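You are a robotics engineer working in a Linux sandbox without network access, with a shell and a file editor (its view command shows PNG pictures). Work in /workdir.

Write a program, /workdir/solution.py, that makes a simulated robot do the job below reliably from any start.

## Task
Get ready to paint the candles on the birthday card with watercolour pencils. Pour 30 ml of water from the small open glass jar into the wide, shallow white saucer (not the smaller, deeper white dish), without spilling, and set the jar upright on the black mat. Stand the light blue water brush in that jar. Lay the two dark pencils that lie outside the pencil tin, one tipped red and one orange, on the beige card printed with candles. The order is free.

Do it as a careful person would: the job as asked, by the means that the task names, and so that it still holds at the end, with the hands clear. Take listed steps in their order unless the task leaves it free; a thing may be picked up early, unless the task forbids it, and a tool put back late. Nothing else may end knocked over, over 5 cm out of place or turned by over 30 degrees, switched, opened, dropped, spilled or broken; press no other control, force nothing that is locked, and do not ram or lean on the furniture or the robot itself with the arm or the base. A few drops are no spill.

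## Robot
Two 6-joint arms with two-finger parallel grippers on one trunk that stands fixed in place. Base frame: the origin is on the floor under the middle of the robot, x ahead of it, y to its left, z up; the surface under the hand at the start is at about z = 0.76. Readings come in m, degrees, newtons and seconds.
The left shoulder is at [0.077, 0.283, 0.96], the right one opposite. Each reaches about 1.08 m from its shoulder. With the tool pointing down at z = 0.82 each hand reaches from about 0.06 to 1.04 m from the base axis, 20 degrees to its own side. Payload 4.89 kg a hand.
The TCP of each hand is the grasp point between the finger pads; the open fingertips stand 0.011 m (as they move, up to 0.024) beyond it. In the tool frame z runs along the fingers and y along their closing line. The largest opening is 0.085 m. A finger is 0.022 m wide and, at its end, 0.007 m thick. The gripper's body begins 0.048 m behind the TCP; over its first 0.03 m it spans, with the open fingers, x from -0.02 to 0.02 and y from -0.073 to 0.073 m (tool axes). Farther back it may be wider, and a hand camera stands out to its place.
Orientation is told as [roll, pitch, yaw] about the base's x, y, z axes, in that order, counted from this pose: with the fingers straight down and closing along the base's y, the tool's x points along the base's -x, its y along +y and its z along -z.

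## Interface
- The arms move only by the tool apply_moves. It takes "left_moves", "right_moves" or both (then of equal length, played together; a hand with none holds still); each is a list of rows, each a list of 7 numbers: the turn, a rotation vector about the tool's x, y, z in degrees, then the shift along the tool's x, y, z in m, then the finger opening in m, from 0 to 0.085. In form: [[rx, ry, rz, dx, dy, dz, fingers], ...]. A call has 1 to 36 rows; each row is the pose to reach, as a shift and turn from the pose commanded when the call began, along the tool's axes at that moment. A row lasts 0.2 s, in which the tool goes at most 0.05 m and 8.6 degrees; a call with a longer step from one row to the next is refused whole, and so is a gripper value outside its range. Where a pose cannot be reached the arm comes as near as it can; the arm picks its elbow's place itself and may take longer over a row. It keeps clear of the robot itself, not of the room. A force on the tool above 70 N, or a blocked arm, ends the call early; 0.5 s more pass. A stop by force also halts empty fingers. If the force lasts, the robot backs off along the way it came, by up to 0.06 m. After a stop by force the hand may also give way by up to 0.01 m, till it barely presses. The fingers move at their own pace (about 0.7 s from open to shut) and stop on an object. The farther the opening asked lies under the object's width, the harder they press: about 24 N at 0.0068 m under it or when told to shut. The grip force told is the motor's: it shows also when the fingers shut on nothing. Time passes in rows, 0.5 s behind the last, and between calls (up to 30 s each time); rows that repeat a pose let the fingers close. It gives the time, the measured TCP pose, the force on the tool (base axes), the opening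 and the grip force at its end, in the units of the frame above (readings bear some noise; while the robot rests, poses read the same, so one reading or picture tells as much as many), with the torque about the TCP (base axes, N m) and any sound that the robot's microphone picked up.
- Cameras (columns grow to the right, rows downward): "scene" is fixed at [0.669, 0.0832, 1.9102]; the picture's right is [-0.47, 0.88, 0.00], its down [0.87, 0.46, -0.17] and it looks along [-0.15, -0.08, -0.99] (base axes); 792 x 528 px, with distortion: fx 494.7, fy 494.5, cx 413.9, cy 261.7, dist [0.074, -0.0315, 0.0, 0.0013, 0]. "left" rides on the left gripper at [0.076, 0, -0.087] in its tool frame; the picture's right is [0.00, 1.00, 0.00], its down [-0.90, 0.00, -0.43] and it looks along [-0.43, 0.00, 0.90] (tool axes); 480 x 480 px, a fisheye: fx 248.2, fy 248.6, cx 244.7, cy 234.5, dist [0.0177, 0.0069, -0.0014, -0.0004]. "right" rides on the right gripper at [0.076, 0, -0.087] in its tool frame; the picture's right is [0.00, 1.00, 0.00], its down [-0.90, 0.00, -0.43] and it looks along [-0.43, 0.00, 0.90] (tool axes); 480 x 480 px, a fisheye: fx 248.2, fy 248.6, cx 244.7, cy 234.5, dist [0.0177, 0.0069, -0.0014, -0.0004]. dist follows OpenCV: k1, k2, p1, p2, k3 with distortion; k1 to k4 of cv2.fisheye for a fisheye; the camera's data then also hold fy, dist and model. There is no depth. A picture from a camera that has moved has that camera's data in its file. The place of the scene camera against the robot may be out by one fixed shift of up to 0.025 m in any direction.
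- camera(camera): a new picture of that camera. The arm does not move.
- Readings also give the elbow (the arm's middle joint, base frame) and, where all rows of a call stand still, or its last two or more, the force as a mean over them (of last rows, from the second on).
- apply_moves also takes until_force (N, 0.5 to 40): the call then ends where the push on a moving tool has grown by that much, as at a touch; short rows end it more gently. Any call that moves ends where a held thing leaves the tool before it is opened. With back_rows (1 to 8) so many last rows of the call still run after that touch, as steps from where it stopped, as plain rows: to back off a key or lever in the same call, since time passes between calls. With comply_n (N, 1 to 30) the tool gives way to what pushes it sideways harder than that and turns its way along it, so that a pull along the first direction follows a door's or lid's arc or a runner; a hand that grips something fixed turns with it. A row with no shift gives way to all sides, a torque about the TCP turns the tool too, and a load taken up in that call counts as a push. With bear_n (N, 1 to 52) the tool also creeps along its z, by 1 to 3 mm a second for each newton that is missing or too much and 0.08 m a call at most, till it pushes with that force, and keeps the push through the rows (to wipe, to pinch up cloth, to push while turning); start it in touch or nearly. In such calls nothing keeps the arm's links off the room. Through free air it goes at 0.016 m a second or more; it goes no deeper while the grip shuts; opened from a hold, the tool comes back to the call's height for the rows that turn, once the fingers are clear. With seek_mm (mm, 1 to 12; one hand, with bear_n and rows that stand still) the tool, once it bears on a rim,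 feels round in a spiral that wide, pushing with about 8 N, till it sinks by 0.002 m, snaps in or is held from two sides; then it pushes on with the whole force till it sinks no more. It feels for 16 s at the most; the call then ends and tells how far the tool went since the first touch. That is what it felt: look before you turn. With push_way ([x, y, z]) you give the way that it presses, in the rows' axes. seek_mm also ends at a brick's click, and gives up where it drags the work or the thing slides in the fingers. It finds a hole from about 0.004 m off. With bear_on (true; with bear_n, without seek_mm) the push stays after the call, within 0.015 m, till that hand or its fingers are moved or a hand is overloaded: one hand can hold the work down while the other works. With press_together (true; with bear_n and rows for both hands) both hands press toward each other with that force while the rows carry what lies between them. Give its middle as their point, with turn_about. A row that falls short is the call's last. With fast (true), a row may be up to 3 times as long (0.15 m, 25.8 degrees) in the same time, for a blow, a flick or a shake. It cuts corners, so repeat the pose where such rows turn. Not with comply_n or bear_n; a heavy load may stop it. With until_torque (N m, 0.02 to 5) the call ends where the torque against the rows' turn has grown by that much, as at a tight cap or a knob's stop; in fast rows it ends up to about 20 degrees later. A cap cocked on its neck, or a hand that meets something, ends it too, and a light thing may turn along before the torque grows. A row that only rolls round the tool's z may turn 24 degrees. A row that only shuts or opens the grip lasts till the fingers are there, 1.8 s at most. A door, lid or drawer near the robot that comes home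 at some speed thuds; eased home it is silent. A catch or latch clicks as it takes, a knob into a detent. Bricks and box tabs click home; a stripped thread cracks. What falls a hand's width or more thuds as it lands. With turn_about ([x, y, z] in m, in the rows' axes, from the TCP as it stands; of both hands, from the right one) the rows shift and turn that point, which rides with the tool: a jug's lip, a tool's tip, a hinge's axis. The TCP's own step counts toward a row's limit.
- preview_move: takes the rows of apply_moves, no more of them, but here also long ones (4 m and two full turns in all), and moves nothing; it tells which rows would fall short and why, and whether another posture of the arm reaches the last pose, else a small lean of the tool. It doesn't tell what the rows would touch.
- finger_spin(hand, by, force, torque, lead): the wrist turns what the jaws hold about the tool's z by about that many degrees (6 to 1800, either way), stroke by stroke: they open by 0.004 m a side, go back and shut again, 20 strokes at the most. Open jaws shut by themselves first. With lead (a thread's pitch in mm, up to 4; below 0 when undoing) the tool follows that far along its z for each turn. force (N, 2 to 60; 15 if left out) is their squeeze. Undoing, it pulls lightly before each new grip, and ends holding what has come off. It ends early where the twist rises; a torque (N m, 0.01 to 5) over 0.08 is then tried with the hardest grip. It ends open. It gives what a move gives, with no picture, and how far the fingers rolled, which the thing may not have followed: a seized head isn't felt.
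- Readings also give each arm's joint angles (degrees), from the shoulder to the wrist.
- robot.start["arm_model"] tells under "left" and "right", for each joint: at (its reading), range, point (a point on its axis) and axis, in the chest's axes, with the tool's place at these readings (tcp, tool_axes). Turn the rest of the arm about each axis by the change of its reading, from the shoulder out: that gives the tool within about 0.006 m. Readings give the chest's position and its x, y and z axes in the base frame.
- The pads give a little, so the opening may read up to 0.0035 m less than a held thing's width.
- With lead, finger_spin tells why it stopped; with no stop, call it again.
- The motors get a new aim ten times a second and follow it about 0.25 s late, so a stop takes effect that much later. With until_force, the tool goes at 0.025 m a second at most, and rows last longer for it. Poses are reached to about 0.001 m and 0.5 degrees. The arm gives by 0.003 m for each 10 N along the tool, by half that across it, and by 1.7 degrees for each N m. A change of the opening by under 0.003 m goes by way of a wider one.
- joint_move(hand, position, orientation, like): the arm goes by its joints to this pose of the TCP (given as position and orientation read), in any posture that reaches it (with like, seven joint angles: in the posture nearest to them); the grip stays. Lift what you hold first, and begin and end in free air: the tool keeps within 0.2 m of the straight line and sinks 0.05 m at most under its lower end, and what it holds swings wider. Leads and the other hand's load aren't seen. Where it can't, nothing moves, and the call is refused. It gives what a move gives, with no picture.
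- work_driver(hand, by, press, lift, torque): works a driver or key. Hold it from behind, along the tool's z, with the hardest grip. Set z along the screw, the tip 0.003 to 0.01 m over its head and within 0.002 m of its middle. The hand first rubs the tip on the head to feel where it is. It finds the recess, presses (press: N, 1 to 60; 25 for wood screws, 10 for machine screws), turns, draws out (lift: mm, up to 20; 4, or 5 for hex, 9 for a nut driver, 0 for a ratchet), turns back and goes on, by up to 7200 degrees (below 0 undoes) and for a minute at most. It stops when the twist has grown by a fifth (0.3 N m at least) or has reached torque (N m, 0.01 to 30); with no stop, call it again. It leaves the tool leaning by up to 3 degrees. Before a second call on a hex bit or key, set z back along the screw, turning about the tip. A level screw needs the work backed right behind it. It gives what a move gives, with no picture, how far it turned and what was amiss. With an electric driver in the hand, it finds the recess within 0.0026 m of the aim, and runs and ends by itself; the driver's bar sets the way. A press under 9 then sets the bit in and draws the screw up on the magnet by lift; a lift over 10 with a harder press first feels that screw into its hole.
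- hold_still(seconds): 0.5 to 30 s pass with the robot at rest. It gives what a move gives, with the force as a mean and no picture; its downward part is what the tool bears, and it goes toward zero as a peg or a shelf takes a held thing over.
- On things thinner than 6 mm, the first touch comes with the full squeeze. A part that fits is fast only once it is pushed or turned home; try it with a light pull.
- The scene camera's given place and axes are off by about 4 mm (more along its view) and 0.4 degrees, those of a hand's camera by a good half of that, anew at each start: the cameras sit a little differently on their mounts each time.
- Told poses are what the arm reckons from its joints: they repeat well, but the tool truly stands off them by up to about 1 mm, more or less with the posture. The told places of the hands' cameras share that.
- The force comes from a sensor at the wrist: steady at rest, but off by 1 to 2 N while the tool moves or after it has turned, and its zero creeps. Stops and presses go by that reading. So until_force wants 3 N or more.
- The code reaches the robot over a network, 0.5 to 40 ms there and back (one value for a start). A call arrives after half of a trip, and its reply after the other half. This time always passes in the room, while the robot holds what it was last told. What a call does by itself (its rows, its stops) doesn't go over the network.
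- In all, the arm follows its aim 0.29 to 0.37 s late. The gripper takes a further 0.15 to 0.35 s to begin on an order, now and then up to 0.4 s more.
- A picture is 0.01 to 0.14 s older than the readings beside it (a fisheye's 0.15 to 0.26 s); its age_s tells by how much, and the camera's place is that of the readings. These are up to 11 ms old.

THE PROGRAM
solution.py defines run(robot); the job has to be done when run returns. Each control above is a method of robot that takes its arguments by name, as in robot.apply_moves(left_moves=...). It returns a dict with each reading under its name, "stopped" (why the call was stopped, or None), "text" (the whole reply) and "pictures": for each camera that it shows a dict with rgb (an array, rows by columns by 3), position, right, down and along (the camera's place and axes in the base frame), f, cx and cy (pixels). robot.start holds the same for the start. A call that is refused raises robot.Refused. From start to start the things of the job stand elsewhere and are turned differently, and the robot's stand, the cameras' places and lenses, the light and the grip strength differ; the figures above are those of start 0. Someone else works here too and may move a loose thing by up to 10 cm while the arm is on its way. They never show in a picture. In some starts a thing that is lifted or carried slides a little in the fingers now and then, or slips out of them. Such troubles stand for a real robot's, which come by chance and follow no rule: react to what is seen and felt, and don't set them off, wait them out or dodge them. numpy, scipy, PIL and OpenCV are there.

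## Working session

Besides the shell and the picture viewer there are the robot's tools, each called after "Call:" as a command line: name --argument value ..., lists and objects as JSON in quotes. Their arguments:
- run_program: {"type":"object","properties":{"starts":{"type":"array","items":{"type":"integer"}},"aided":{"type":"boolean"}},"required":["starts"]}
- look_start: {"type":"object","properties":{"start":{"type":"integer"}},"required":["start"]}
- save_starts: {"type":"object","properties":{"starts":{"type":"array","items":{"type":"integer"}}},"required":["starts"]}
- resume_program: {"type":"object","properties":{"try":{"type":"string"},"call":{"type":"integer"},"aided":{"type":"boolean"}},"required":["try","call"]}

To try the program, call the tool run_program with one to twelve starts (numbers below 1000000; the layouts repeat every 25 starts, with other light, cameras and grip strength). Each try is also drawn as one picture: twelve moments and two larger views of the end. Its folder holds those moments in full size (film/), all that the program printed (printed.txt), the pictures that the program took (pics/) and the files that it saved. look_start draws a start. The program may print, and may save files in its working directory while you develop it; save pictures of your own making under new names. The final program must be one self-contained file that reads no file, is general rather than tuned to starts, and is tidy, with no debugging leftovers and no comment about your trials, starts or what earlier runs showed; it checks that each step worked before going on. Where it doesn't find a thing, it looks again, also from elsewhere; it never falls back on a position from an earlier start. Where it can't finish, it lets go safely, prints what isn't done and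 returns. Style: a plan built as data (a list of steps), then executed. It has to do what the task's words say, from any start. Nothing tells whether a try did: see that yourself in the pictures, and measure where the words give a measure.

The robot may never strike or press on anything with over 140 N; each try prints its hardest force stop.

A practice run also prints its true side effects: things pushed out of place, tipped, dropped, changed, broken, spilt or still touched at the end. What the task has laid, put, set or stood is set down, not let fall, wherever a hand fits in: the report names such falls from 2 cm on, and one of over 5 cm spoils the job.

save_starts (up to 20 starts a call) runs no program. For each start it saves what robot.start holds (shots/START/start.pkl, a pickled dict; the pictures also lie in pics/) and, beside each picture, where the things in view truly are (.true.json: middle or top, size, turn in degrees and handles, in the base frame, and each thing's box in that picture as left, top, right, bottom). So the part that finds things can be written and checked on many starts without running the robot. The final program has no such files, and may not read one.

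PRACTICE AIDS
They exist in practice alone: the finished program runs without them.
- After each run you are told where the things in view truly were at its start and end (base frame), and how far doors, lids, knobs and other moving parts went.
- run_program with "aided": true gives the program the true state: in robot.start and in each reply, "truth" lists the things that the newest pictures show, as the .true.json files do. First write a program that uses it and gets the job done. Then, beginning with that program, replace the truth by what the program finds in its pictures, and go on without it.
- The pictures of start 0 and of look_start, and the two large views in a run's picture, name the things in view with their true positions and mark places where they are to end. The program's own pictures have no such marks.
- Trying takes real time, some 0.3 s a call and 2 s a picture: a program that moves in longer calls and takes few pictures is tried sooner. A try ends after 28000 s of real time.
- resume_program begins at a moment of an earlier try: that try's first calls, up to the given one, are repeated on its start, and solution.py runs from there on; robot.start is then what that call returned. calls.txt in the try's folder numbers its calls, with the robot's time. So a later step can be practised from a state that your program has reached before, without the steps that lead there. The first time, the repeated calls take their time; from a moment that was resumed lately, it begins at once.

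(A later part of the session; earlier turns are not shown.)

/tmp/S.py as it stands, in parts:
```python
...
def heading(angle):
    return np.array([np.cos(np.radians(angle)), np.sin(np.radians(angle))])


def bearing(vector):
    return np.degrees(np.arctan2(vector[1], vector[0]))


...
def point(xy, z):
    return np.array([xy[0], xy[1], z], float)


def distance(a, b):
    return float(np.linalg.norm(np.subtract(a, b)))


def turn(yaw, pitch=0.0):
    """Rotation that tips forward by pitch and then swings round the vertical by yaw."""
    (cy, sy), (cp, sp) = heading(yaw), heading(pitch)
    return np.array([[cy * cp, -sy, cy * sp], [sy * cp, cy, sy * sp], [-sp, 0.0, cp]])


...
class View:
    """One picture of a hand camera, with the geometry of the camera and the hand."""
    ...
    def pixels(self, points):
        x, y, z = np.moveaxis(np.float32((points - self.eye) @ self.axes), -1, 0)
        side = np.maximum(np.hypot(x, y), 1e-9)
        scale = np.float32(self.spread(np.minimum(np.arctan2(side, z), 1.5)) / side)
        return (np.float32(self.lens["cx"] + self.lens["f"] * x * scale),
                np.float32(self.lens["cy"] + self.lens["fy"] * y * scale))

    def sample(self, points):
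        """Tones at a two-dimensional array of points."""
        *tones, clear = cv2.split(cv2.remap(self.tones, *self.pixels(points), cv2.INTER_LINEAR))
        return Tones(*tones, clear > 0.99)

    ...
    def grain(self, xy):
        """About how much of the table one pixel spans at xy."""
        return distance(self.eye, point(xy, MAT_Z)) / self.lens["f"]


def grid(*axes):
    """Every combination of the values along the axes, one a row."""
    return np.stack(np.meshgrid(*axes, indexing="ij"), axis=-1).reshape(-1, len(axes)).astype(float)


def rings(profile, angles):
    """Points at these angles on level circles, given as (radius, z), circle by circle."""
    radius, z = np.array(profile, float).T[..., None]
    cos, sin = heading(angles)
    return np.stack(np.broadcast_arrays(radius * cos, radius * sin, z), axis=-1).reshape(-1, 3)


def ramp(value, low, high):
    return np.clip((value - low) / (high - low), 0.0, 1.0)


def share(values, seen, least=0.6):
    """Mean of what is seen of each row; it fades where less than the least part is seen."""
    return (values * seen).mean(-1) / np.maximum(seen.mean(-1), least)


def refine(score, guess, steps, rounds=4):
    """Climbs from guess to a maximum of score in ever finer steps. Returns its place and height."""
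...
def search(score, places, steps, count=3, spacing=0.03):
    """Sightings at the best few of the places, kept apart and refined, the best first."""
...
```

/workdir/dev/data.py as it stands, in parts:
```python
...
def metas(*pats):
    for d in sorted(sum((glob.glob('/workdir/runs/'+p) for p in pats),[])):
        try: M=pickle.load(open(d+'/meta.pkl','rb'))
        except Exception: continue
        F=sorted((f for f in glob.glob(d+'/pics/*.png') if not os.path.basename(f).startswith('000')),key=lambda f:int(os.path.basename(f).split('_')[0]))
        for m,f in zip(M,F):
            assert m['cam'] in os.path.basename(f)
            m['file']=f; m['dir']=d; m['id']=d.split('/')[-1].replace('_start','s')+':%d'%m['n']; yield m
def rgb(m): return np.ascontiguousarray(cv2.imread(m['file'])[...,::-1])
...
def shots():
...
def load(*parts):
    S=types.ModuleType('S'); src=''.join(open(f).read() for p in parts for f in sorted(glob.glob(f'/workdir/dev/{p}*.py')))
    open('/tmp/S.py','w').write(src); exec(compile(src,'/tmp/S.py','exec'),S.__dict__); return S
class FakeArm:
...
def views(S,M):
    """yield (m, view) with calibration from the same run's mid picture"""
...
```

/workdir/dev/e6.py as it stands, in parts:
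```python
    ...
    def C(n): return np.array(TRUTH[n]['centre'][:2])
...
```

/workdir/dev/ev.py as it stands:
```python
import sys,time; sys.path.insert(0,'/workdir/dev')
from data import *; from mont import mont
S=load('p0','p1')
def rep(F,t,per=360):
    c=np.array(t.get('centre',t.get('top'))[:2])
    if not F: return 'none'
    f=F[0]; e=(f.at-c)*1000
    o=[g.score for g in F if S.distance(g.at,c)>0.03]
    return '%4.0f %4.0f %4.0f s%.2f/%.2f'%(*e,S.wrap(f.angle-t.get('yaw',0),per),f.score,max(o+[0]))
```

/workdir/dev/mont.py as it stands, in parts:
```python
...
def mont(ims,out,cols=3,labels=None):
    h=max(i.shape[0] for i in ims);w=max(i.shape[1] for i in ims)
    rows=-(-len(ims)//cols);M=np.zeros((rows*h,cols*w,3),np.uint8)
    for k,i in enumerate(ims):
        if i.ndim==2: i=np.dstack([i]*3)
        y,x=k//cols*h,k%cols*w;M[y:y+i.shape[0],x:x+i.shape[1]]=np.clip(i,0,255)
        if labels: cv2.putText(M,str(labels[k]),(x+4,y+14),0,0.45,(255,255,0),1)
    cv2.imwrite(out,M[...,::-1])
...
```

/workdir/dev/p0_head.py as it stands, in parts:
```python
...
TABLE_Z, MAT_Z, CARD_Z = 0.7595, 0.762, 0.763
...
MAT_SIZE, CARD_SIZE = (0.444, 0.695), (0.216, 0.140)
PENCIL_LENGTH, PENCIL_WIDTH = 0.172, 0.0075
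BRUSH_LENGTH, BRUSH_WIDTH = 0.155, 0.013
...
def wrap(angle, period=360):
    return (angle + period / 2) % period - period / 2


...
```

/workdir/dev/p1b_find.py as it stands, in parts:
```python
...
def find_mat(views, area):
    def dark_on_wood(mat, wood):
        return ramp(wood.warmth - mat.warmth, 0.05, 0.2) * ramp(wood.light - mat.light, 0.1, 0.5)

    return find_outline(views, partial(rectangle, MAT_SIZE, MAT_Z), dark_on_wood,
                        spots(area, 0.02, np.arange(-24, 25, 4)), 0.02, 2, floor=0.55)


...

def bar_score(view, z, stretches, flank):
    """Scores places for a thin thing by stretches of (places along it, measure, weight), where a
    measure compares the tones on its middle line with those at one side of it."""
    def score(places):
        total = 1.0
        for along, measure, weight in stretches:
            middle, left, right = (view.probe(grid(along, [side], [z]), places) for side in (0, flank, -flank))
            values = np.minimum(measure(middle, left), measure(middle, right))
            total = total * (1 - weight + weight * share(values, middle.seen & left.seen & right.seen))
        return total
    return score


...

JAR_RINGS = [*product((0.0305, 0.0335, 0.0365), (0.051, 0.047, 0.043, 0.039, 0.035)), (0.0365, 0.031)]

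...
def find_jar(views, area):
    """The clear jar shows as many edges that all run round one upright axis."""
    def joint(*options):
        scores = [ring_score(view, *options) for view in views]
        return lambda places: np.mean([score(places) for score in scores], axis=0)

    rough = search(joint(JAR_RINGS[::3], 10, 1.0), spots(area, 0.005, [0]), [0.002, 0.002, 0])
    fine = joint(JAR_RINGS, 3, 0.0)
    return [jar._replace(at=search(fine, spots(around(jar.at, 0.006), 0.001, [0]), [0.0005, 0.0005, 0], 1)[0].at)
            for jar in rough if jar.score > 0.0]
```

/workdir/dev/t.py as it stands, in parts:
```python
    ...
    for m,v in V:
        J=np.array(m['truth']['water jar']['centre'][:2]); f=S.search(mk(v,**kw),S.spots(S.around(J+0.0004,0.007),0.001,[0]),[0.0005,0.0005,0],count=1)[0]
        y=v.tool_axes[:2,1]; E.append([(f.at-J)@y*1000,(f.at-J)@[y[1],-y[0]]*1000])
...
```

```bash
cd /workdir; cat > dev/p1c_hold.py <<'E'
class JarWatch:
    """Follows how the jar slides and swings between the fingers, by its rings in the hand's picture.

    slip is (forward, up, forward tip) in the jar's axes as it stood when it was gripped.
    """

    WALL = np.array([(0.033, -0.001), (0.037, 0.004), (0.037, 0.031), (0.035, 0.035), (0.035, 0.041),
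                     (0.037, 0.044), (0.037, 0.05), (0.032, 0.053)])
    FAR_RIM = np.array([(0.031, 0.04), (0.031, 0.051), (0.036, 0.054)])
    ANGLES = np.arange(-60, 61, 4)

    def __init__(self, view, yaw, foot):
        profiles = [np.vstack([np.linspace(a, b, round(distance(a, b) / 0.0004), endpoint=False)
                               for a, b in zip(corners, corners[1:])]) for corners in (self.WALL, self.FAR_RIM)]
        shape = np.vstack([rings(profiles[0], 180 + self.ANGLES), rings(profiles[1], self.ANGLES)])
        self.shape = shape.reshape(-1, len(self.ANGLES), 3) + (foot - view.tcp) @ turn(yaw)
        self.first, self.axes = view, turn(yaw)
        self.slip, self.samples = np.zeros(3), []
        self._learn(self._slopes(view))

    @staticmethod
    def _slopes(view):
        light = cv2.GaussianBlur(view.tones[..., 0], (0, 0), 1.0)
        slopes = np.dstack([cv2.Scharr(light, -1, 1, 0), cv2.Scharr(light, -1, 0, 1)]) / 32
        return slopes / np.sqrt((slopes ** 2).sum(-1, keepdims=True) + 0.04 ** 2)

    def _pixels(self, points, slips):
        (forward, up, tip), (x, y, z) = slips.T[..., None], points.T
        cos, sin = heading(tip)
        moved = np.stack(np.broadcast_arrays(cos * x + sin * z + forward, y, cos * z - sin * x + up), axis=-1)
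        return self.first.pixels(self.first.tcp + moved @ self.axes.T)

    def _learn(self, slopes):
        """Keeps the edges that run along the rings and have stayed whatever lay behind the glass."""
        points = self.shape.reshape(-1, 3)
        u, v = (w.reshape(self.shape.shape[:2]) for w in self._pixels(points, self.slip[None]))
        normals = np.dstack([-np.gradient(v, axis=1), np.gradient(u, axis=1)])
        normals /= np.linalg.norm(normals, axis=-1, keepdims=True)
        across = (cv2.remap(slopes, u, v, cv2.INTER_LINEAR) * normals).sum(-1)
        self.samples.append(ndimage.gaussian_filter1d(across, 1.5, axis=1))
        edges = (np.mean(self.samples, axis=0)[..., None] * normals).reshape(-1, 2)
        keep = np.argsort(-np.linalg.norm(edges, axis=1))[:1200]
        self.points, self.edges = points[keep], edges[keep] / (edges[keep] ** 2).sum()

    def update(self, view):
        """Returns whether the jar still sits about where it was gripped."""
        slopes = self._slopes(view)

        def match(slips, every=1):
            seen = cv2.remap(slopes, *self._pixels(self.points[::every], slips), cv2.INTER_LINEAR)
            return every * (seen * self.edges[::every]).sum((1, 2))

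        slips = self.slip + grid(np.arange(-4, 7) * 0.001, np.arange(-16, 7) * 0.0005, np.arange(-8, 9))
        starts = slips[np.argsort(-match(slips, 4))[:4]]
        slip, self.match = max((refine(match, start, [0.0005, 0.0003, 0.5], 3) for start in (self.slip, *starts)),
                               key=lambda result: result[1])
        self.raw, self.stay = slip, match(self.slip[None])[0]
        if self.match < 0.4:
            return False
        if self.stay < 0.9 * self.match:
            self.slip = slip
        self._learn(slopes)
        return True


E
cat >> dev/data.py <<'E'
def old(d):
    for f in sorted(glob.glob(f'/workdir/runs/{d}/*.pkl')):
        r=pickle.load(open(f,'rb'))
        if 'right' not in r['pictures']: continue
        p=r['pictures']['right']; C=np.array([p['right'],p['down'],p['along']]).T; a=np.radians(25.45)
        Q=C@np.array([[0,1,0],[-np.cos(a),0,-np.sin(a)],[-np.sin(a),0,np.cos(a)]]); tcp=np.array(p['position'])-Q@[0.076,0,-0.0863]
        m=dict(cam='right',id=d+f[-16:],tag=os.path.basename(f).split('_')[1].split('.')[0],truth={t['name']:t for t in r['truth']},
               reading=dict(right_position=tcp,right_finger_gap=0.073,right_orientation=Rotation.from_matrix(Q@np.diag([-1.,1,-1])).as_euler('xyz',degrees=True)))
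        yield m,p
E
cat > dev/t_hold.py <<'E'
from ev import *
def seqs():
    for d in ('004_start8','006_start5','006_start7','006_start8','006_start9','006_start10'):
        V=[(m,S.View(p,FakeArm(m))) for m,p in old(d)]; i=[m['tag'] for m,v in V].index('grip'); yield d,V[i:i+9]
    for d in ('007*','008*5','008*7','008*9'):
        M=list(metas(d)); T=[m['tag'] for m in M]; yield d,list(views(S,M[T.index('grip'):T.index('down')+1]))
def pose(v):
    Q=v.tool_axes; return S.bearing(Q[:,1])-90,S.bearing([-Q[2,2],Q[2,0]])
for d,V in seqs():
    m,v=V[0]; y0,p0=pose(v); C0=np.array(m['truth']['water jar']['centre']); W=S.JarWatch(v,y0,S.point(v.tcp,S.MAT_Z)); r0=(C0-v.tcp)@S.turn(y0); print(d,round(p0),(r0*1000).round(1))
    for m,v in V[1:]:
        y,p=pose(v); T=m['truth']['water jar']; r=(np.array(T['centre'])-v.tcp)@S.turn(y,p-p0)-r0; t=time.time(); ok=W.update(v)
        print('  %-8s true %4.1f %5.1f %4.1f | %4.1f %4.1f %4.1f  m%.2f stay%.2f %s %.1f'%(m['tag'],r[0]*1000,r[2]*1000,T['tilt']-(p-p0),*(W.raw*[1000,1000,1]),W.match,W.stay,ok,W.slip[2]))
        if not ok: break
E
python dev/t_hold.py
```

```text
004_start8 -35 [ 0.8 -0.4  0.8]
  lift     true -1.4 -30.9  0.1 |  7.5 -4.0  7.5  m0.19 stay-0.02 False 0.0
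006_start5 -30 [-0.2  1.1  3.7]
  lift1    true -0.6   0.6 -0.0 |  0.2 -0.1  0.1  m0.89 stay0.88 True 0.0
  lift2    true -0.1   0.5 -0.0 |  0.0  0.0  0.0  m1.05 stay1.05 True 0.0
  lift3    true -0.5   0.2 -0.0 |  0.1 -0.0  0.0  m1.05 stay1.05 True 0.0
  carried  true  0.2   0.4  1.1 | -0.1  0.2 -0.2  m0.66 stay0.65 True 0.0
  a35      true -0.6  -0.3  0.1 | -2.1  0.5 -0.2  m0.44 stay0.36 True -0.2
  aA       true -0.9   0.3 -0.0 | -1.9  0.4 -0.1  m0.49 stay0.48 True -0.2
  held     true -0.8   0.2 -0.0 | -1.9  0.4 -0.1  m0.79 stay0.78 True -0.2
  back     true  0.2   0.2  0.1 | -0.0 -0.0  0.0  m1.03 stay0.79 True 0.0
006_start7 -30 [-0.7  0.2  3.1]
  lift1    true  0.1   0.9 -0.1 |  0.0 -0.1  0.1  m0.94 stay0.93 True 0.0
  lift2    true -0.3   0.3 -0.1 |  0.0 -0.0  0.0  m1.00 stay1.00 True 0.0
  lift3    true -0.2   0.9 -0.1 |  0.0 -0.0  0.0  m0.94 stay0.94 True 0.0
  carried  true -0.2   0.2 -0.1 | -0.4 -0.1  0.4  m0.59 stay0.55 True 0.0
  a35      true -0.1  -0.1  0.0 | -3.4  2.9 -3.2  m0.36 stay0.20 False 0.0
006_start8 -30 [ 0.8 -0.3  4.2]
  lift1    true -0.4   0.2 -0.0 |  0.1  0.0  0.0  m0.93 stay0.93 True 0.0
  lift2    true  0.3  -0.9  0.0 | -0.4 -0.3 -0.2  m0.90 stay0.66 True -0.2
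  lift3    true -0.1  -0.9 -0.0 | -0.1 -0.3 -0.2  m0.89 stay0.89 True -0.2
  carried  true -0.5  -0.6 -0.1 |  0.4 -0.8  0.2  m0.63 stay0.56 True 0.2
  a35      true -0.3  -0.3 -0.1 | -0.8  0.0 -0.6  m0.47 stay0.40 True -0.6
  aA       true -1.3  -0.2  0.1 | -0.6 -0.3 -0.2  m0.70 stay0.68 True -0.6
  held     true -1.3  -0.1 -0.9 | -0.5 -0.2 -0.4  m0.97 stay0.95 True -0.6
  back     true  0.0  -0.7  1.2 |  0.4 -0.8  0.2  m0.87 stay0.73 True 0.2
006_start9 -30 [ 1.1 -1.   3.1]
  lift1    true  0.0   0.2 -0.0 |  0.2  0.0 -0.1  m0.99 stay0.99 True 0.0
  lift2    true -0.3   0.3 -0.0 |  0.4 -0.1  0.0  m1.01 stay0.99 True 0.0
  lift3    true -0.5   0.7  0.0 |  0.2  0.0 -0.1  m0.99 stay0.98 True 0.0
  carried  true -0.7  -1.5  4.2 | -2.1  1.1  0.4  m0.68 stay0.49 True 0.4
  a35      true -1.8  -1.7  3.0 |  2.6  0.0  0.0  m0.47 stay0.37 True 0.0
  aA       true -1.7  -1.6  3.2 |  3.5  0.1 -0.4  m0.68 stay0.63 True 0.0
  held     true -1.8  -1.6  3.2 |  3.0  0.1 -0.1  m0.84 stay0.83 True 0.0
  back     true -1.1  -1.4  4.1 | -2.1  0.8  0.8  m0.96 stay0.37 True 0.8
006_start10 -30 [-0.3  0.4  4.4]
  lift1    true -0.4  -0.9  0.9 | -0.2  0.1 -0.1  m0.79 stay0.78 True 0.0
  lift2    true  0.0  -0.5  0.9 |  0.0  0.1 -0.2  m0.81 stay0.79 True 0.0
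  lift3    true -0.9  -1.1  0.9 |  0.0  0.1 -0.1  m0.95 stay0.94 True 0.0
  carried  true -0.0  -0.1  0.9 | -0.4  0.1  0.0  m0.77 stay0.76 True 0.0
  a35      true -0.6  -1.4 -0.1 | -0.4 -1.1  1.9  m0.55 stay0.15 True 1.9
  aA       true  2.0  -3.4 -1.0 |  1.1 -3.7 -1.1  m0.36 stay0.13 False 1.9
007* -25 [-0.4  0.2  4.2]
  lift     true -0.3  -0.2 -0.1 |  0.5 -0.1 -0.1  m0.94 stay0.93 True 0.0
  carry    true -0.6   0.2  0.8 |  0.2 -0.1 -0.1  m0.62 stay0.62 True 0.0
  carry    true -0.4   0.9  0.7 |  0.0  0.1 -0.1  m0.70 stay0.69 True 0.0
  carry    true -0.0   0.0  0.1 |  0.0  0.1 -0.1  m0.90 stay0.90 True 0.0
  carry    true -0.5   0.6  0.1 | -0.1  0.1 -0.1  m0.96 stay0.96 True 0.0
  carry    true -0.2   0.2 -0.1 | -0.2  0.1  0.0  m0.93 stay0.93 True 0.0
  pour15   true -0.4  -0.1 -0.0 |  0.1  0.0  0.0  m0.97 stay0.97 True 0.0
  pour28   true  0.2   0.0 -0.0 | -0.1  0.1 -0.1  m0.87 stay0.87 True 0.0
  pour40   true -0.3  -0.0  0.2 | -0.2  0.8 -1.0  m0.67 stay0.62 True 0.0
  pour46   true -0.0   0.5 -0.1 |  0.0  0.3 -0.4  m0.86 stay0.82 True 0.0
  pour50   true  0.1   0.6 -0.0 |  0.1  0.2 -0.2  m0.88 stay0.86 True 0.0
  held     true  0.1   0.7 -0.0 |  0.1  0.1 -0.1  m1.00 stay0.99 True 0.0
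  back     true  0.5   0.3 -0.1 | -0.1 -0.0  0.1  m1.16 stay1.16 True 0.0
  carry    true -0.4   0.4  0.7 |  0.1 -0.1  0.0  m1.15 stay1.15 True 0.0
  carry    true -0.5   0.3 -0.1 |  0.0  0.1 -0.1  m1.12 stay1.12 True 0.0
  carry    true  0.3  -0.1 -0.1 |  0.2 -0.0 -0.2  m1.11 stay1.10 True 0.0
  carry    true  0.1   0.6  0.1 |  0.1 -0.1  0.0  m1.07 stay1.06 True 0.0
  carry    true -0.2  -0.0  0.7 |  0.2 -0.1 -0.1  m1.06 stay1.06 True 0.0
  carry    true  0.2  -0.1 -0.2 |  0.4  0.1 -0.4  m1.06 stay1.03 True 0.0
  carry    true -0.5   0.1 -0.1 |  0.2  0.0 -0.2  m1.08 stay1.06 True 0.0
  down     true  0.2  -0.2  0.2 |  0.4  0.1 -0.5  m0.91 stay0.85 True 0.0
008*5 -25 [-0.6  0.2  4. ]
  lift     true -0.0   0.6 -0.1 | -0.1 -0.0  0.1  m0.77 stay0.77 True 0.0
  carry    true  0.4   0.2  0.9 | -0.2  0.1  0.0  m0.74 stay0.73 True 0.0
  carry    true -0.3   0.8  0.1 | -0.1  0.1  0.0  m0.95 stay0.95 True 0.0
  carry    true -0.1   1.0  1.2 | -0.1  0.1  0.0  m0.98 stay0.97 True 0.0
  pour15   true  0.5   0.3  0.1 |  0.0  0.0  0.0  m0.98 stay0.98 True 0.0
  pour28   true -0.3   0.4 -0.1 | -0.2  0.1  0.1  m0.90 stay0.89 True 0.0
  pour40   true -0.6   0.9  0.2 | -0.4  0.4 -0.4  m0.69 stay0.65 True 0.0
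  pour46   true -0.7   0.7 -0.0 |  0.1  0.1 -0.1  m0.79 stay0.79 True 0.0
  pour50   true -0.7   0.2  0.3 |  0.0  0.1 -0.1  m0.94 stay0.94 True 0.0
  held     true -0.7   0.2 -0.7 |  0.1 -0.1  0.0  m1.00 stay1.00 True 0.0
  back     true  0.1   0.4  1.2 |  0.0 -0.1  0.0  m1.11 stay1.10 True 0.0
  carry    true -0.0   0.8  1.0 |  0.1  0.0 -0.1  m1.01 stay1.01 True 0.0
  carry    true  0.1   0.1  1.1 |  0.0  0.0 -0.1  m1.08 stay1.08 True 0.0
  carry    true -0.1   0.3  1.1 |  0.1  0.0 -0.1  m1.09 stay1.08 True 0.0
  carry    true -0.3   0.8  1.2 |  0.2 -0.1  0.0  m0.99 stay0.98 True 0.0
  carry    true  0.0   0.7  0.1 |  0.1  0.0 -0.1  m1.03 stay1.03 True 0.0
  carry    true -0.5   0.4  1.1 |  0.1  0.1 -0.2  m1.00 stay0.99 True 0.0
  carry    true  0.0   0.2  0.9 |  0.1  0.1 -0.2  m0.98 stay0.96 True 0.0
  down     true -0.3  -0.1 -0.1 |  0.1  0.1 -0.1  m0.95 stay0.92 True 0.0
008*7 -25 [0.2 1.  3.9]
  lift     true -0.3   0.6  0.0 | -0.2  0.1  0.0  m0.80 stay0.80 True 0.0
  carry    true -0.4   0.7 -0.0 | -0.1  0.2 -0.1  m0.83 stay0.82 True 0.0
  carry    true -0.7   0.1  1.3 | -0.1  0.1  0.0  m0.94 stay0.93 True 0.0
  carry    true -0.0   0.9  1.3 | -0.1  0.1  0.0  m0.96 stay0.96 True 0.0
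  pour15   true  0.1   0.4  0.2 |  0.1  0.0  0.0  m1.00 stay0.99 True 0.0
  pour28   true -0.1  -0.0  0.1 | -0.1  0.0  0.1  m0.91 stay0.91 True 0.0
  pour40   true  0.5   0.5 -0.6 | -0.4  0.5 -0.5  m0.77 stay0.73 True 0.0
  pour46   true -0.1   0.9  0.3 |  0.0  0.1 -0.1  m0.83 stay0.83 True 0.0
  pour50   true -0.4   0.7 -0.0 |  0.0  0.0  0.0  m0.96 stay0.96 True 0.0
  held     true  0.0   0.5 -0.0 |  0.0  0.0  0.0  m1.02 stay1.02 True 0.0
  back     true  0.3   0.1  1.3 |  0.0  0.0 -0.1  m1.09 stay1.09 True 0.0
  carry    true -0.1   0.3 -0.0 |  0.1  0.0 -0.1  m1.06 stay1.05 True 0.0
  carry    true -0.3   0.5  0.1 |  0.1  0.0 -0.1  m1.07 stay1.06 True 0.0
  carry    true -0.1   0.3  1.2 |  0.2 -0.0 -0.2  m1.08 stay1.07 True 0.0
  carry    true -0.1   0.2  1.4 |  0.2 -0.1 -0.1  m1.05 stay1.04 True 0.0
  carry    true -0.4   0.1  0.0 |  0.1  0.0 -0.1  m1.00 stay1.00 True 0.0
  carry    true  0.0   0.5  0.1 |  0.0  0.1 -0.2  m0.92 stay0.91 True 0.0
  carry    true -0.7   0.8  1.1 |  0.0  0.1 -0.2  m0.94 stay0.93 True 0.0
  down     true  0.0  -0.0  0.3 |  0.4 -0.0  0.0  m0.83 stay0.79 True 0.0
008*9 -25 [-0.2 -0.   3.9]
  lift     true -0.2   0.7 -0.1 | -0.6  0.2  0.1  m0.89 stay0.88 True 0.0
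  carry    true  7.8 -24.0  0.1 |  4.6 -0.1  1.5  m0.44 stay0.22 True 1.5
  carry    true  7.4 -24.7  0.1 |  5.5 -0.5  0.9  m0.61 stay0.58 True 1.5
  carry    true  8.2 -24.6  1.0 |  5.2 -0.1  0.8  m0.78 stay0.76 True 1.5
  carry    true  8.1 -24.5  0.0 |  5.1 -0.1  1.2  m0.85 stay0.82 True 1.5
  carry    true  7.9 -24.2 -0.4 |  5.2 -0.3  1.2  m0.85 stay0.85 True 1.5
  pour15   true  7.8 -24.9 -0.3 |  4.8 -0.2  1.4  m1.05 stay1.05 True 1.5
  pour28   true  8.2 -24.1 -0.2 |  4.4 -0.2  1.5  m1.13 stay1.11 True 1.5
  pour40   true  7.6 -23.9 -0.0 |  4.0 -0.0  1.9  m1.09 stay1.08 True 1.5
  pour46   true  8.0 -24.3 -0.2 |  4.6 -0.2  1.4  m1.09 stay1.08 True 1.5
  pour50   true  7.8 -24.9 -0.3 |  5.0 -0.3  1.2  m1.12 stay1.11 True 1.5
  held     true  8.5 -24.3 -0.3 |  5.0 -0.3  1.2  m1.14 stay1.13 True 1.5
  back     true  7.5 -24.4 -0.3 |  5.2 -0.3  1.2  m1.05 stay1.04 True 1.5
  carry    true  8.3 -24.6 -0.1 |  5.1 -0.3  1.2  m1.11 stay1.10 True 1.5
  carry    true  8.3 -24.7 -0.2 |  4.9 -0.2  1.1  m1.09 stay1.08 True 1.5
  carry    true  7.4 -24.7 -0.2 |  4.9 -0.3  1.2  m1.15 stay1.15 True 1.5
  carry    true  8.2 -24.8 -0.3 |  4.9 -0.1  1.1  m1.12 stay1.11 True 1.5
  carry    true  7.3 -24.7 -0.2 |  5.5 -0.5  1.1  m1.10 stay1.09 True 1.5
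  carry    true  7.4 -24.7 -0.2 |  5.8 -0.7  1.1  m1.16 stay1.13 True 1.5
  carry    true  7.9 -24.8 -0.2 |  5.4 -0.4  0.9  m1.10 stay1.08 True 1.5
  down     true  7.9 -24.8 -0.2 |  5.2 -0.3  1.0  m1.12 stay1.11 True 1.5
```

```bash
cd /workdir; cat > dev/t.py <<'E'
from ev import *
ims=[];lab=[]
def add(im,l): ims.append(cv2.resize(im[195:395,135:355],None,fx=2.3,fy=2.3,interpolation=cv2.INTER_CUBIC)); lab.append(l)
for d,tags in (('006_start9',('lift3','carried','aA')),('006_start10',('carried','a35','aA'))):
    for m,p in old(d):
        if m['tag'] in tags: add(p['rgb'],d+m['tag'])
M=[m for m in metas('008*9') if m['tag'] in ('lift','carry','pour50')]
for m in (M[0],M[1]): add(rgb(m),m['id'])
add(rgb([m for m in metas('008*5') if m['tag']=='pour50'][0]),'s5 pour50')
mont(ims,'/workdir/v/m.png',3,lab)
E
python dev/t.py
```

```text
(no output)
```

View /workdir/v/m.png

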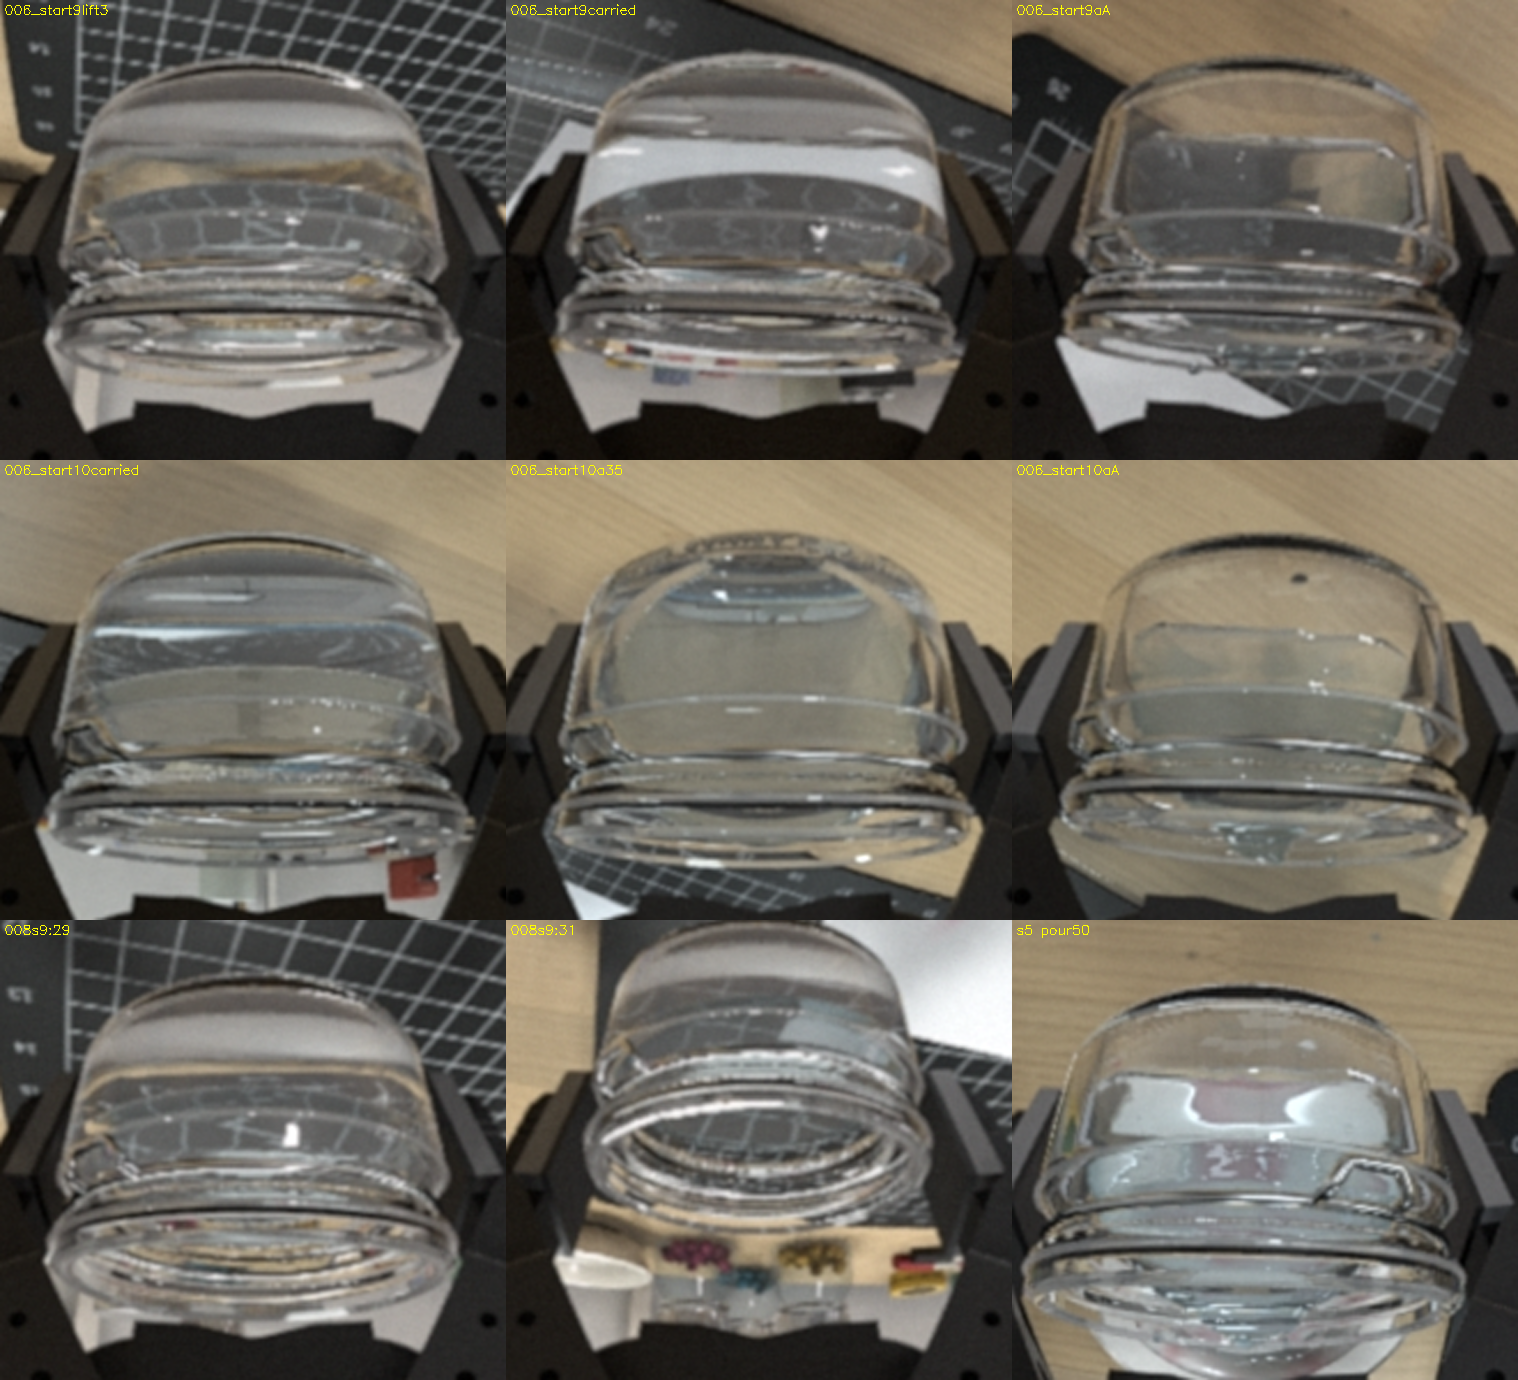

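```bash
cd /workdir; python - <<'E'
s=open('dev/p1b_find.py').read()
a=s.index("def bar_score"); b=s.index("JAR_RINGS = ")
s=s[:a]+'''def clear_spots(view, mat):
    """Points of the mat, each with its distance from all that is not bare, ruled mat."""
    cell, (length, width) = 0.002, MAT_SIZE
    x, y = np.mgrid[-length / 2:length / 2:cell, -width / 2:width / 2:cell]
    points = np.dstack([x, y, 0 * x]) @ turn(mat.angle).T + point(mat.at, MAT_Z)
    tones = view.sample(points)
    ground = ndimage.gaussian_filter(ndimage.grey_opening(tones.light, 4), 1)
    lines = tones.light - ndimage.gaussian_filter(tones.light, 3)
    ruling = np.minimum(*(np.abs(ndimage.gaussian_filter(lines * np.exp(2j * np.pi * w / MAT_RULING), 9))
                          for w in (x, y)))
    margin = (np.abs(x) > length / 2 - 0.035) | (np.abs(y) > width / 2 - 0.035)
    bare = (ruling > 0.25 * np.percentile(ruling, 85)) | margin
    bare &= (ground < np.percentile(ground, 95) - 0.6) & tones.seen
    bare &= np.abs(ndimage.gaussian_filter(tones.warmth, 1.5)) < 0.25
    room = cell * ndimage.distance_transform_edt(np.pad(bare, 1))[1:-1, 1:-1]
    return points[::3, ::3, :2].reshape(-1, 2), room[::3, ::3].ravel()


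def rod_score(view, stretches, flank):
    """Scores rods (x, y, heading, z, slope) by stretches of (points along it, measure, weight).
    A measure compares the tones on the rod's middle line with those at one side of it."""
    def score(rods):
        x, y, angle, z, slope = rods.T[..., None]
        (cos, sin), (run, rise), total = heading(angle), heading(slope), 1.0
        for along, measure, weight in stretches:
            middle, left, right = (
                view.sample(np.dstack([x + cos * run * along - sin * side, y + sin * run * along + cos * side,
                                       z + rise * along])) for side in (0, flank, -flank))
            values = np.minimum(measure(middle, left), measure(middle, right))
            total = total * (1 - weight + weight * share(values, middle.seen & left.seen & right.seen))
        return total
    return score


def marks(view, area, z, radius, measure, floor):
    """The places where measure(tones) stands out most from its surroundings."""
    x, y = np.meshgrid(*(np.arange(low - 0.09, high + 0.09, 0.002) for low, high in area), indexing="ij")
    tones = view.sample(np.dstack([x, y, np.full_like(x, z)]))
    size = 2 * round(radius / 0.002) + 1
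    height = ndimage.white_tophat(ndimage.gaussian_filter(measure(tones), size / 8), 2 * size) * tones.seen
    top = (height == ndimage.maximum_filter(height, size)) & (height > floor)
    return np.column_stack([x[top], y[top]])[np.argsort(-height[top])[:60]]


def swung_about(pivots, along, step, z):
    """Level rods at all headings whose point at along lies on one of the pivots."""
    index, offset, angle, z, slope = grid(range(len(pivots)), along, np.arange(0, 360, step), [z], [0]).T
    return np.column_stack([pivots[index.astype(int)] - (offset * heading(angle)).T, angle, z, slope])


def distinct(sightings, area, floor):
    """The good sightings within the area, the best first, each thing once."""
    kept = []
    for new in sorted(sightings, key=lambda sighting: -sighting.score):
        inside = all(low <= value <= high for value, (low, high) in zip(new.at, area))
        if inside and new.score > floor and all(distance(new.at, old.at) > 0.015 for old in kept):
            kept.append(new)
    return kept


def find_pencils(views, area):
    """Lone dark pencils with a red or orange cap; the heading points to the cap."""
    def darker(pencil, ground):
        return np.tanh(np.maximum(ground.light - pencil.light, 0) / 0.4) * ramp(pencil.redness, 0.3, 0.2)

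    def redder(cap, ground):
        return np.tanh(np.maximum(cap.redness - np.maximum(ground.redness, 0.1), 0) / 0.2)

    def bare(cone, _):
        return ramp(cone.warmth, 0.1, 0.3)

    z, found = TABLE_Z + 0.005, []
    stretches = [(np.linspace(-0.066, 0.066, 23), darker, 1.0), (np.linspace(0.076, 0.082, 3), redder, 0.9),
                 (np.linspace(-0.077, -0.073, 2), bare, 0.4)]
    for view in views:
        caps = marks(view, area, z, 0.006, lambda tones: tones.redness, 0.1)
        found += search(rod_score(view, stretches, 0.009), swung_about(caps, [0.079], 2, z),
                        [0.002, 0.002, 1.5, 0, 0], count=4, spacing=0.015)
    return distinct(found, area, PENCIL_FLOOR)


def brush_score(view, origin):
    """Scores rods whose given point lies origin from the butt: a blue barrel, then a white ferrule."""
    def bluer(barrel, ground):
        return np.tanh(np.maximum(np.minimum(ground.warmth, 0) - barrel.warmth, 0) / 0.25)

    def white(ferrule, ground):
        return ramp(np.abs(ferrule.warmth), 0.3, 0.15) * np.tanh(np.abs(ferrule.light - ground.light) / 0.3)

    return rod_score(view, [(np.linspace(0.003, 0.1, 17) - origin, bluer, 1.0),
                            (np.linspace(0.105, 0.13, 7) - origin, white, 0.35)], 0.014)


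def find_brush(views, area):
    """The brush lying flat; the heading points from the butt to the bristles."""
    z, found = MAT_Z + BRUSH_WIDTH / 2, []
    for view in views:
        blues = marks(view, area, z, 0.01, lambda tones: -np.minimum(tones.warmth, 0), 0.12)
        found += search(brush_score(view, BRUSH_LENGTH / 2), swung_about(blues, np.arange(-0.065, 0.02, 0.01), 6, z),
                        [0.004, 0.004, 3, 0, 0], count=4, spacing=0.01)
    return distinct(found, area, BRUSH_FLOOR)


PENCIL_FLOOR, BRUSH_FLOOR, JAR_SCORE_FLOOR = 0.3, 0.6, 0.18
'''+s[b:]
s=s.replace("for jar in rough if jar.score > 0.0]","for jar in rough if jar.score > JAR_SCORE_FLOOR]")
open('dev/p1b_find.py','w').write(s)
s=open('dev/p0_head.py').read()
s=s.replace("PENCIL_LENGTH,","MAT_RULING = 0.0156                        # spacing of the lines printed on the mat\nPENCIL_LENGTH,")
open('dev/p0_head.py','w').write(s)
E
cat > dev/t.py <<'E'
from ev import *
from scipy import ndimage
S.PENCIL_FLOOR=0.05;S.BRUSH_FLOOR=0.1
ims=[]
for m,v in views(S,[m for m in metas('007*','008*') if m['tag']=='mid' and m['cam']=='left']):
    mat=S.find_mat([v],[(0.55,1.1),(-0.05,0.45)])[0]
    x,y=np.mgrid[-.222:.222:.002,-.3475:.3475:.002]; t=v.sample(np.dstack([x,y,0*x])+S.point(mat.at,S.MAT_Z)); L=t.light-ndimage.gaussian_filter(t.light,3)
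    P=np.arange(0.010,0.02,0.0001); print(mat,[P[np.argmax([abs((L*np.exp(2j*np.pi*w/p)).sum()) for p in P])] for w in (x,y)])
    xy,room=S.clear_spots(v,mat); r=room.reshape(74,-1); print(room.max(),xy[room.argmax()]-mat.at)
    im=np.dstack([np.exp(t.light)]*3); R=cv2.resize(r,im.shape[1::-1]); im[...,1]+=R*2000; im[...,0]+=(R==0)*60; ims.append(im)
mont(ims,'/workdir/v/m.png',4)
def pen(m,v,area):
    F=S.find_pencils([v],area); out=[]; used=[]
    for n in ('scarlet pencil','orange pencil'):
        if n not in m['truth']: continue
        t=m['truth'][n]; c=np.array(t['centre']); vis=v.sample((c+np.outer(np.linspace(-.085,.085,9),S.point(S.heading(t['yaw']),0)))[None]).seen.mean()
        f=[f for f in F if S.distance(f.at,c[:2])<0.03]; used+=[id(g) for g in f]
        if vis>0.95 or f: out.append('%.2f(%.0f,%.0f)'%(f[0].score,1000*S.distance(f[0].at,c[:2]),S.wrap(f[0].angle-t['yaw'])) if f else 'MISS%.2f'%(v.grain(c)*248))
    return m['id']+m['tag'][:5]+' '+' '.join(out)+' F%.2f'%max([0]+[f.score for f in F if id(f) not in used])
print('; '.join(pen(m,v,[(0.15,1.15),(-0.5,0.75)]) for m,v in views(S,[m for m in metas('007*','008*') if m['tag'] in ('near','pen','pen2','pdone')]+list(shots()))))
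E
python dev/t.py
```

```text
Sighting(at=array([0.83375, 0.13625]), angle=np.float64(0.0), score=0.7806722706761854) [np.float64(0.012599999999999984), np.float64(0.012599999999999984)]
0.0620966987850401 [0.138  0.2825]
Sighting(at=array([0.78375, 0.18375]), angle=np.float64(0.0), score=0.7298970222473145) [np.float64(0.012599999999999984), np.float64(0.012599999999999984)]
0.06826419266350404 [-0.15    0.2765]
Sighting(at=array([0.7825 , 0.09125]), angle=np.float64(0.25), score=0.7405107617378235) [np.float64(0.012499999999999985), np.float64(0.012599999999999984)]
0.07359347797189639 [-0.15117885  0.26984293]
Sighting(at=array([0.735  , 0.23125]), angle=np.float64(-0.25), score=0.7855934500694275) [np.float64(0.012599999999999984), np.float64(0.012599999999999984)]
0.06723094525588644 [-0.15479206  0.27717804]
007s0:2near 0.98(2,1) 0.76(4,1) F0.34; 007s0:9near 0.99(4,1) 0.98(4,1) F0.13; 007s0:80pen 0.99(2,1) F0.09; 007s0:82pen2 0.55(2,-180) F0.00; 007s0:95pdone 0.98(2,0) F0.32; 007s0:100pen 0.99(1,1) F0.11; 007s0:102pen2 0.54(2,-180) F0.13; 007s0:116pdone 0.92(3,0) 0.97(2,-0) F0.32; 008s5:2near 0.96(3,1) 0.51(6,1) F0.58; 008s5:9near 0.95(6,-0) 0.98(2,0) F0.23; 008s5:76pen 0.99(2,0) F0.14; 008s5:78pen2 0.55(5,-179) F0.10; 008s5:91pdone 0.99(2,0) F0.41; 008s5:96pen 1.00(2,0) F0.24; 008s5:98pen2 0.60(3,1) F0.19; 008s5:112pdone 0.99(1,-1) 0.99(2,-0) F0.40; 008s7:2near 0.99(4,-0) 0.97(4,0) F0.55; 008s7:9near 0.99(2,1) 0.98(3,-1) F0.20; 008s7:76pen 1.00(4,0) F0.19; 008s7:78pen2 0.56(4,-180) F0.13; 008s7:92pdone 0.99(2,0) F0.38; 008s7:97pen 0.99(4,-0) F0.16; 008s7:99pen2 0.56(4,179) F0.18; 008s7:113pdone 1.00(3,-0) 0.99(2,-0) F0.39; 008s9:2near 0.95(1,-1) 0.91(3,-0) F0.37; 008s9:9near 0.55(1,-0) 0.98(0,-0) F0.19; 008s9:80pen 1.00(2,-0) F0.16; 008s9:82pen2 0.60(2,-0) F0.10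; 008s9:95pdone 0.99(2,1) F0.41; 008s9:100pen 0.99(2,1) F0.17; 008s9:102pen2 0.59(0,-0) F0.05; 008s9:116pdone 0.99(2,1) 0.99(2,1) F0.39; shot0lshot 0.45(8,-1) F0.54; shot0rshot 0.38(7,0) 0.91(3,-1) F0.22; shot1lshot 0.98(5,-1) 0.90(7,-1) F0.38; shot1rshot 0.60(5,-0) 1.00(4,-0) F0.20; shot2lshot 0.97(1,1) 0.97(1,1) F0.29; shot2rshot 0.88(7,1) 0.93(6,0) F0.18; shot3lshot 0.54(4,-178) F0.48; shot3rshot 0.98(2,0) F0.21; shot4lshot 0.99(3,-1) 0.34(3,3) F0.59; shot4rshot 0.84(2,-1) F0.23; shot5lshot 0.98(3,0) 0.56(2,0) F0.39; shot5rshot 0.22(9,2) F0.30; shot6lshot 0.90(5,-2) 0.48(2,179) F0.58; shot6rshot 0.94(4,0) F0.23; shot7lshot 0.99(4,-1) 0.98(4,0) F0.57; shot7rshot 0.99(2,-0) F0.19; shot8lshot 0.59(2,-0) F0.45; shot8rshot 0.99(4,0) F0.20; shot9lshot  F0.40; shot9rshot 0.40(5,-1) 0.92(3,-0) F0.17; shot10lshot 0.42(5,179) F0.55; shot10rshot 0.32(5,-180) 0.95(5,-0) F0.18; shot11lshot 0.99(2,1) 0.99(4,-0) F0.50; shot11rshot 0.98(3,0) F0.21; shot12lshot 0.95(5,0) 0.94(10,-0) F0.53; shot12rshot 0.76(5,-0) 0.91(1,-1) F0.17; shot13lshot 1.00(2,-0) 0.94(3,2) F0.34; shot13rshot 0.29(3,3) 0.94(1,2) F0.15; shot14lshot 0.97(5,1) 0.99(3,-1) F0.25; shot14rshot 0.78(8,-1) 0.94(5,-0) F0.24; shot15lshot 0.95(1,0) 1.00(2,-0) F0.37; shot15rshot 0.98(3,-0) F0.14; shot16lshot 0.92(1,-0) 0.98(1,1) F0.22; shot16rshot 0.95(6,-0) 0.94(4,-0) F0.12; shot17lshot  F0.40; shot17rshot 0.47(2,-180) F0.21; shot18lshot 0.32(9,180) F0.64; shot18rshot 0.99(1,1) F0.49; shot19lshot  F0.31; shot19rshot 0.98(2,0) F0.24
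```

View /workdir/v/m.png

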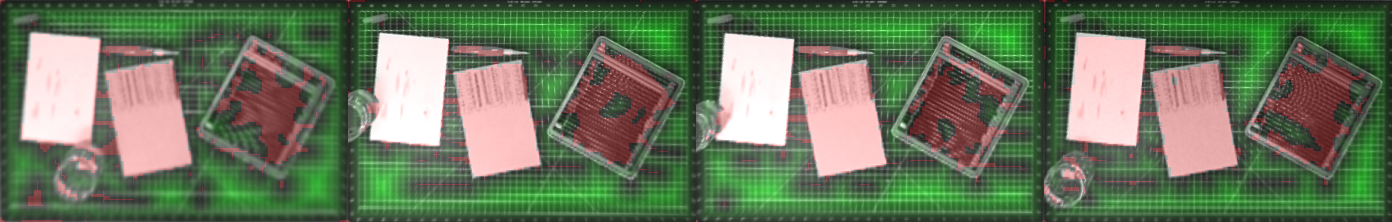

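```bash
cd /workdir; sed -i 's/MAT_RULING = 0.0156/MAT_RULING = 0.0126/' dev/p0_head.py
cat > dev/t.py <<'E'
from ev import *
S.PENCIL_FLOOR=0.05;S.BRUSH_FLOOR=0.1
ims=[];lab=[]
for m,v in views(S,[m for m in metas('007*','008*') if m['tag']=='mid' and m['cam']=='left']):
    mat=S.find_mat([v],[(0.55,1.1),(-0.05,0.45)])[0]
    x,y=np.mgrid[-.222:.222:.002,-.3475:.3475:.002]; t=v.sample(np.dstack([x,y,0*x])+S.point(mat.at,S.MAT_Z))
    xy,room=S.clear_spots(v,mat); r=room.reshape(74,-1); k=room*(xy[:,1]-mat.at[1]<0.15)*(xy[:,0]<mat.at[0]); print(k.max(),xy[k.argmax()]-mat.at)
    im=np.dstack([np.exp(t.light)]*3); R=cv2.resize(r,im.shape[1::-1]); im[...,1]+=R*2000; im[...,0]+=(R==0)*60; ims.append(im); lab.append('')
for m,v in views(S,[m for m in metas('007*','008*') if m['tag'] in ('near','mid','far','card')]+list(shots())):
    for f in S.find_pencils([v],[(0.15,1.15),(-0.5,0.75)]):
        if f.score>0.45 and all(S.distance(f.at,m['truth'][n]['centre'][:2])>0.03 for n in ('scarlet pencil','orange pencil') if n in m['truth']):
            a,c=np.meshgrid(np.arange(-0.12,0.12,0.00069),np.arange(-0.076,0.076,0.00069)); P=S.point(f.at,0.765)+np.dstack([a,c,0*a])@S.turn(f.angle).T
            ims.append(cv2.remap(v.rgb,*v.pixels(P),cv2.INTER_LINEAR)); lab.append('%s %.2f'%(m['id'],f.score))
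print(len(ims)); mont(ims[:20],'/workdir/v/m.png',4,lab)
E
python dev/t.py
```

```text
0.0776659513557904 [-0.144   0.0605]
0.07280109889280519 [-0.15    0.0785]
0.08 [-0.14426261  0.05987111]
0.08 [-0.14370847  0.06712768]
20
```

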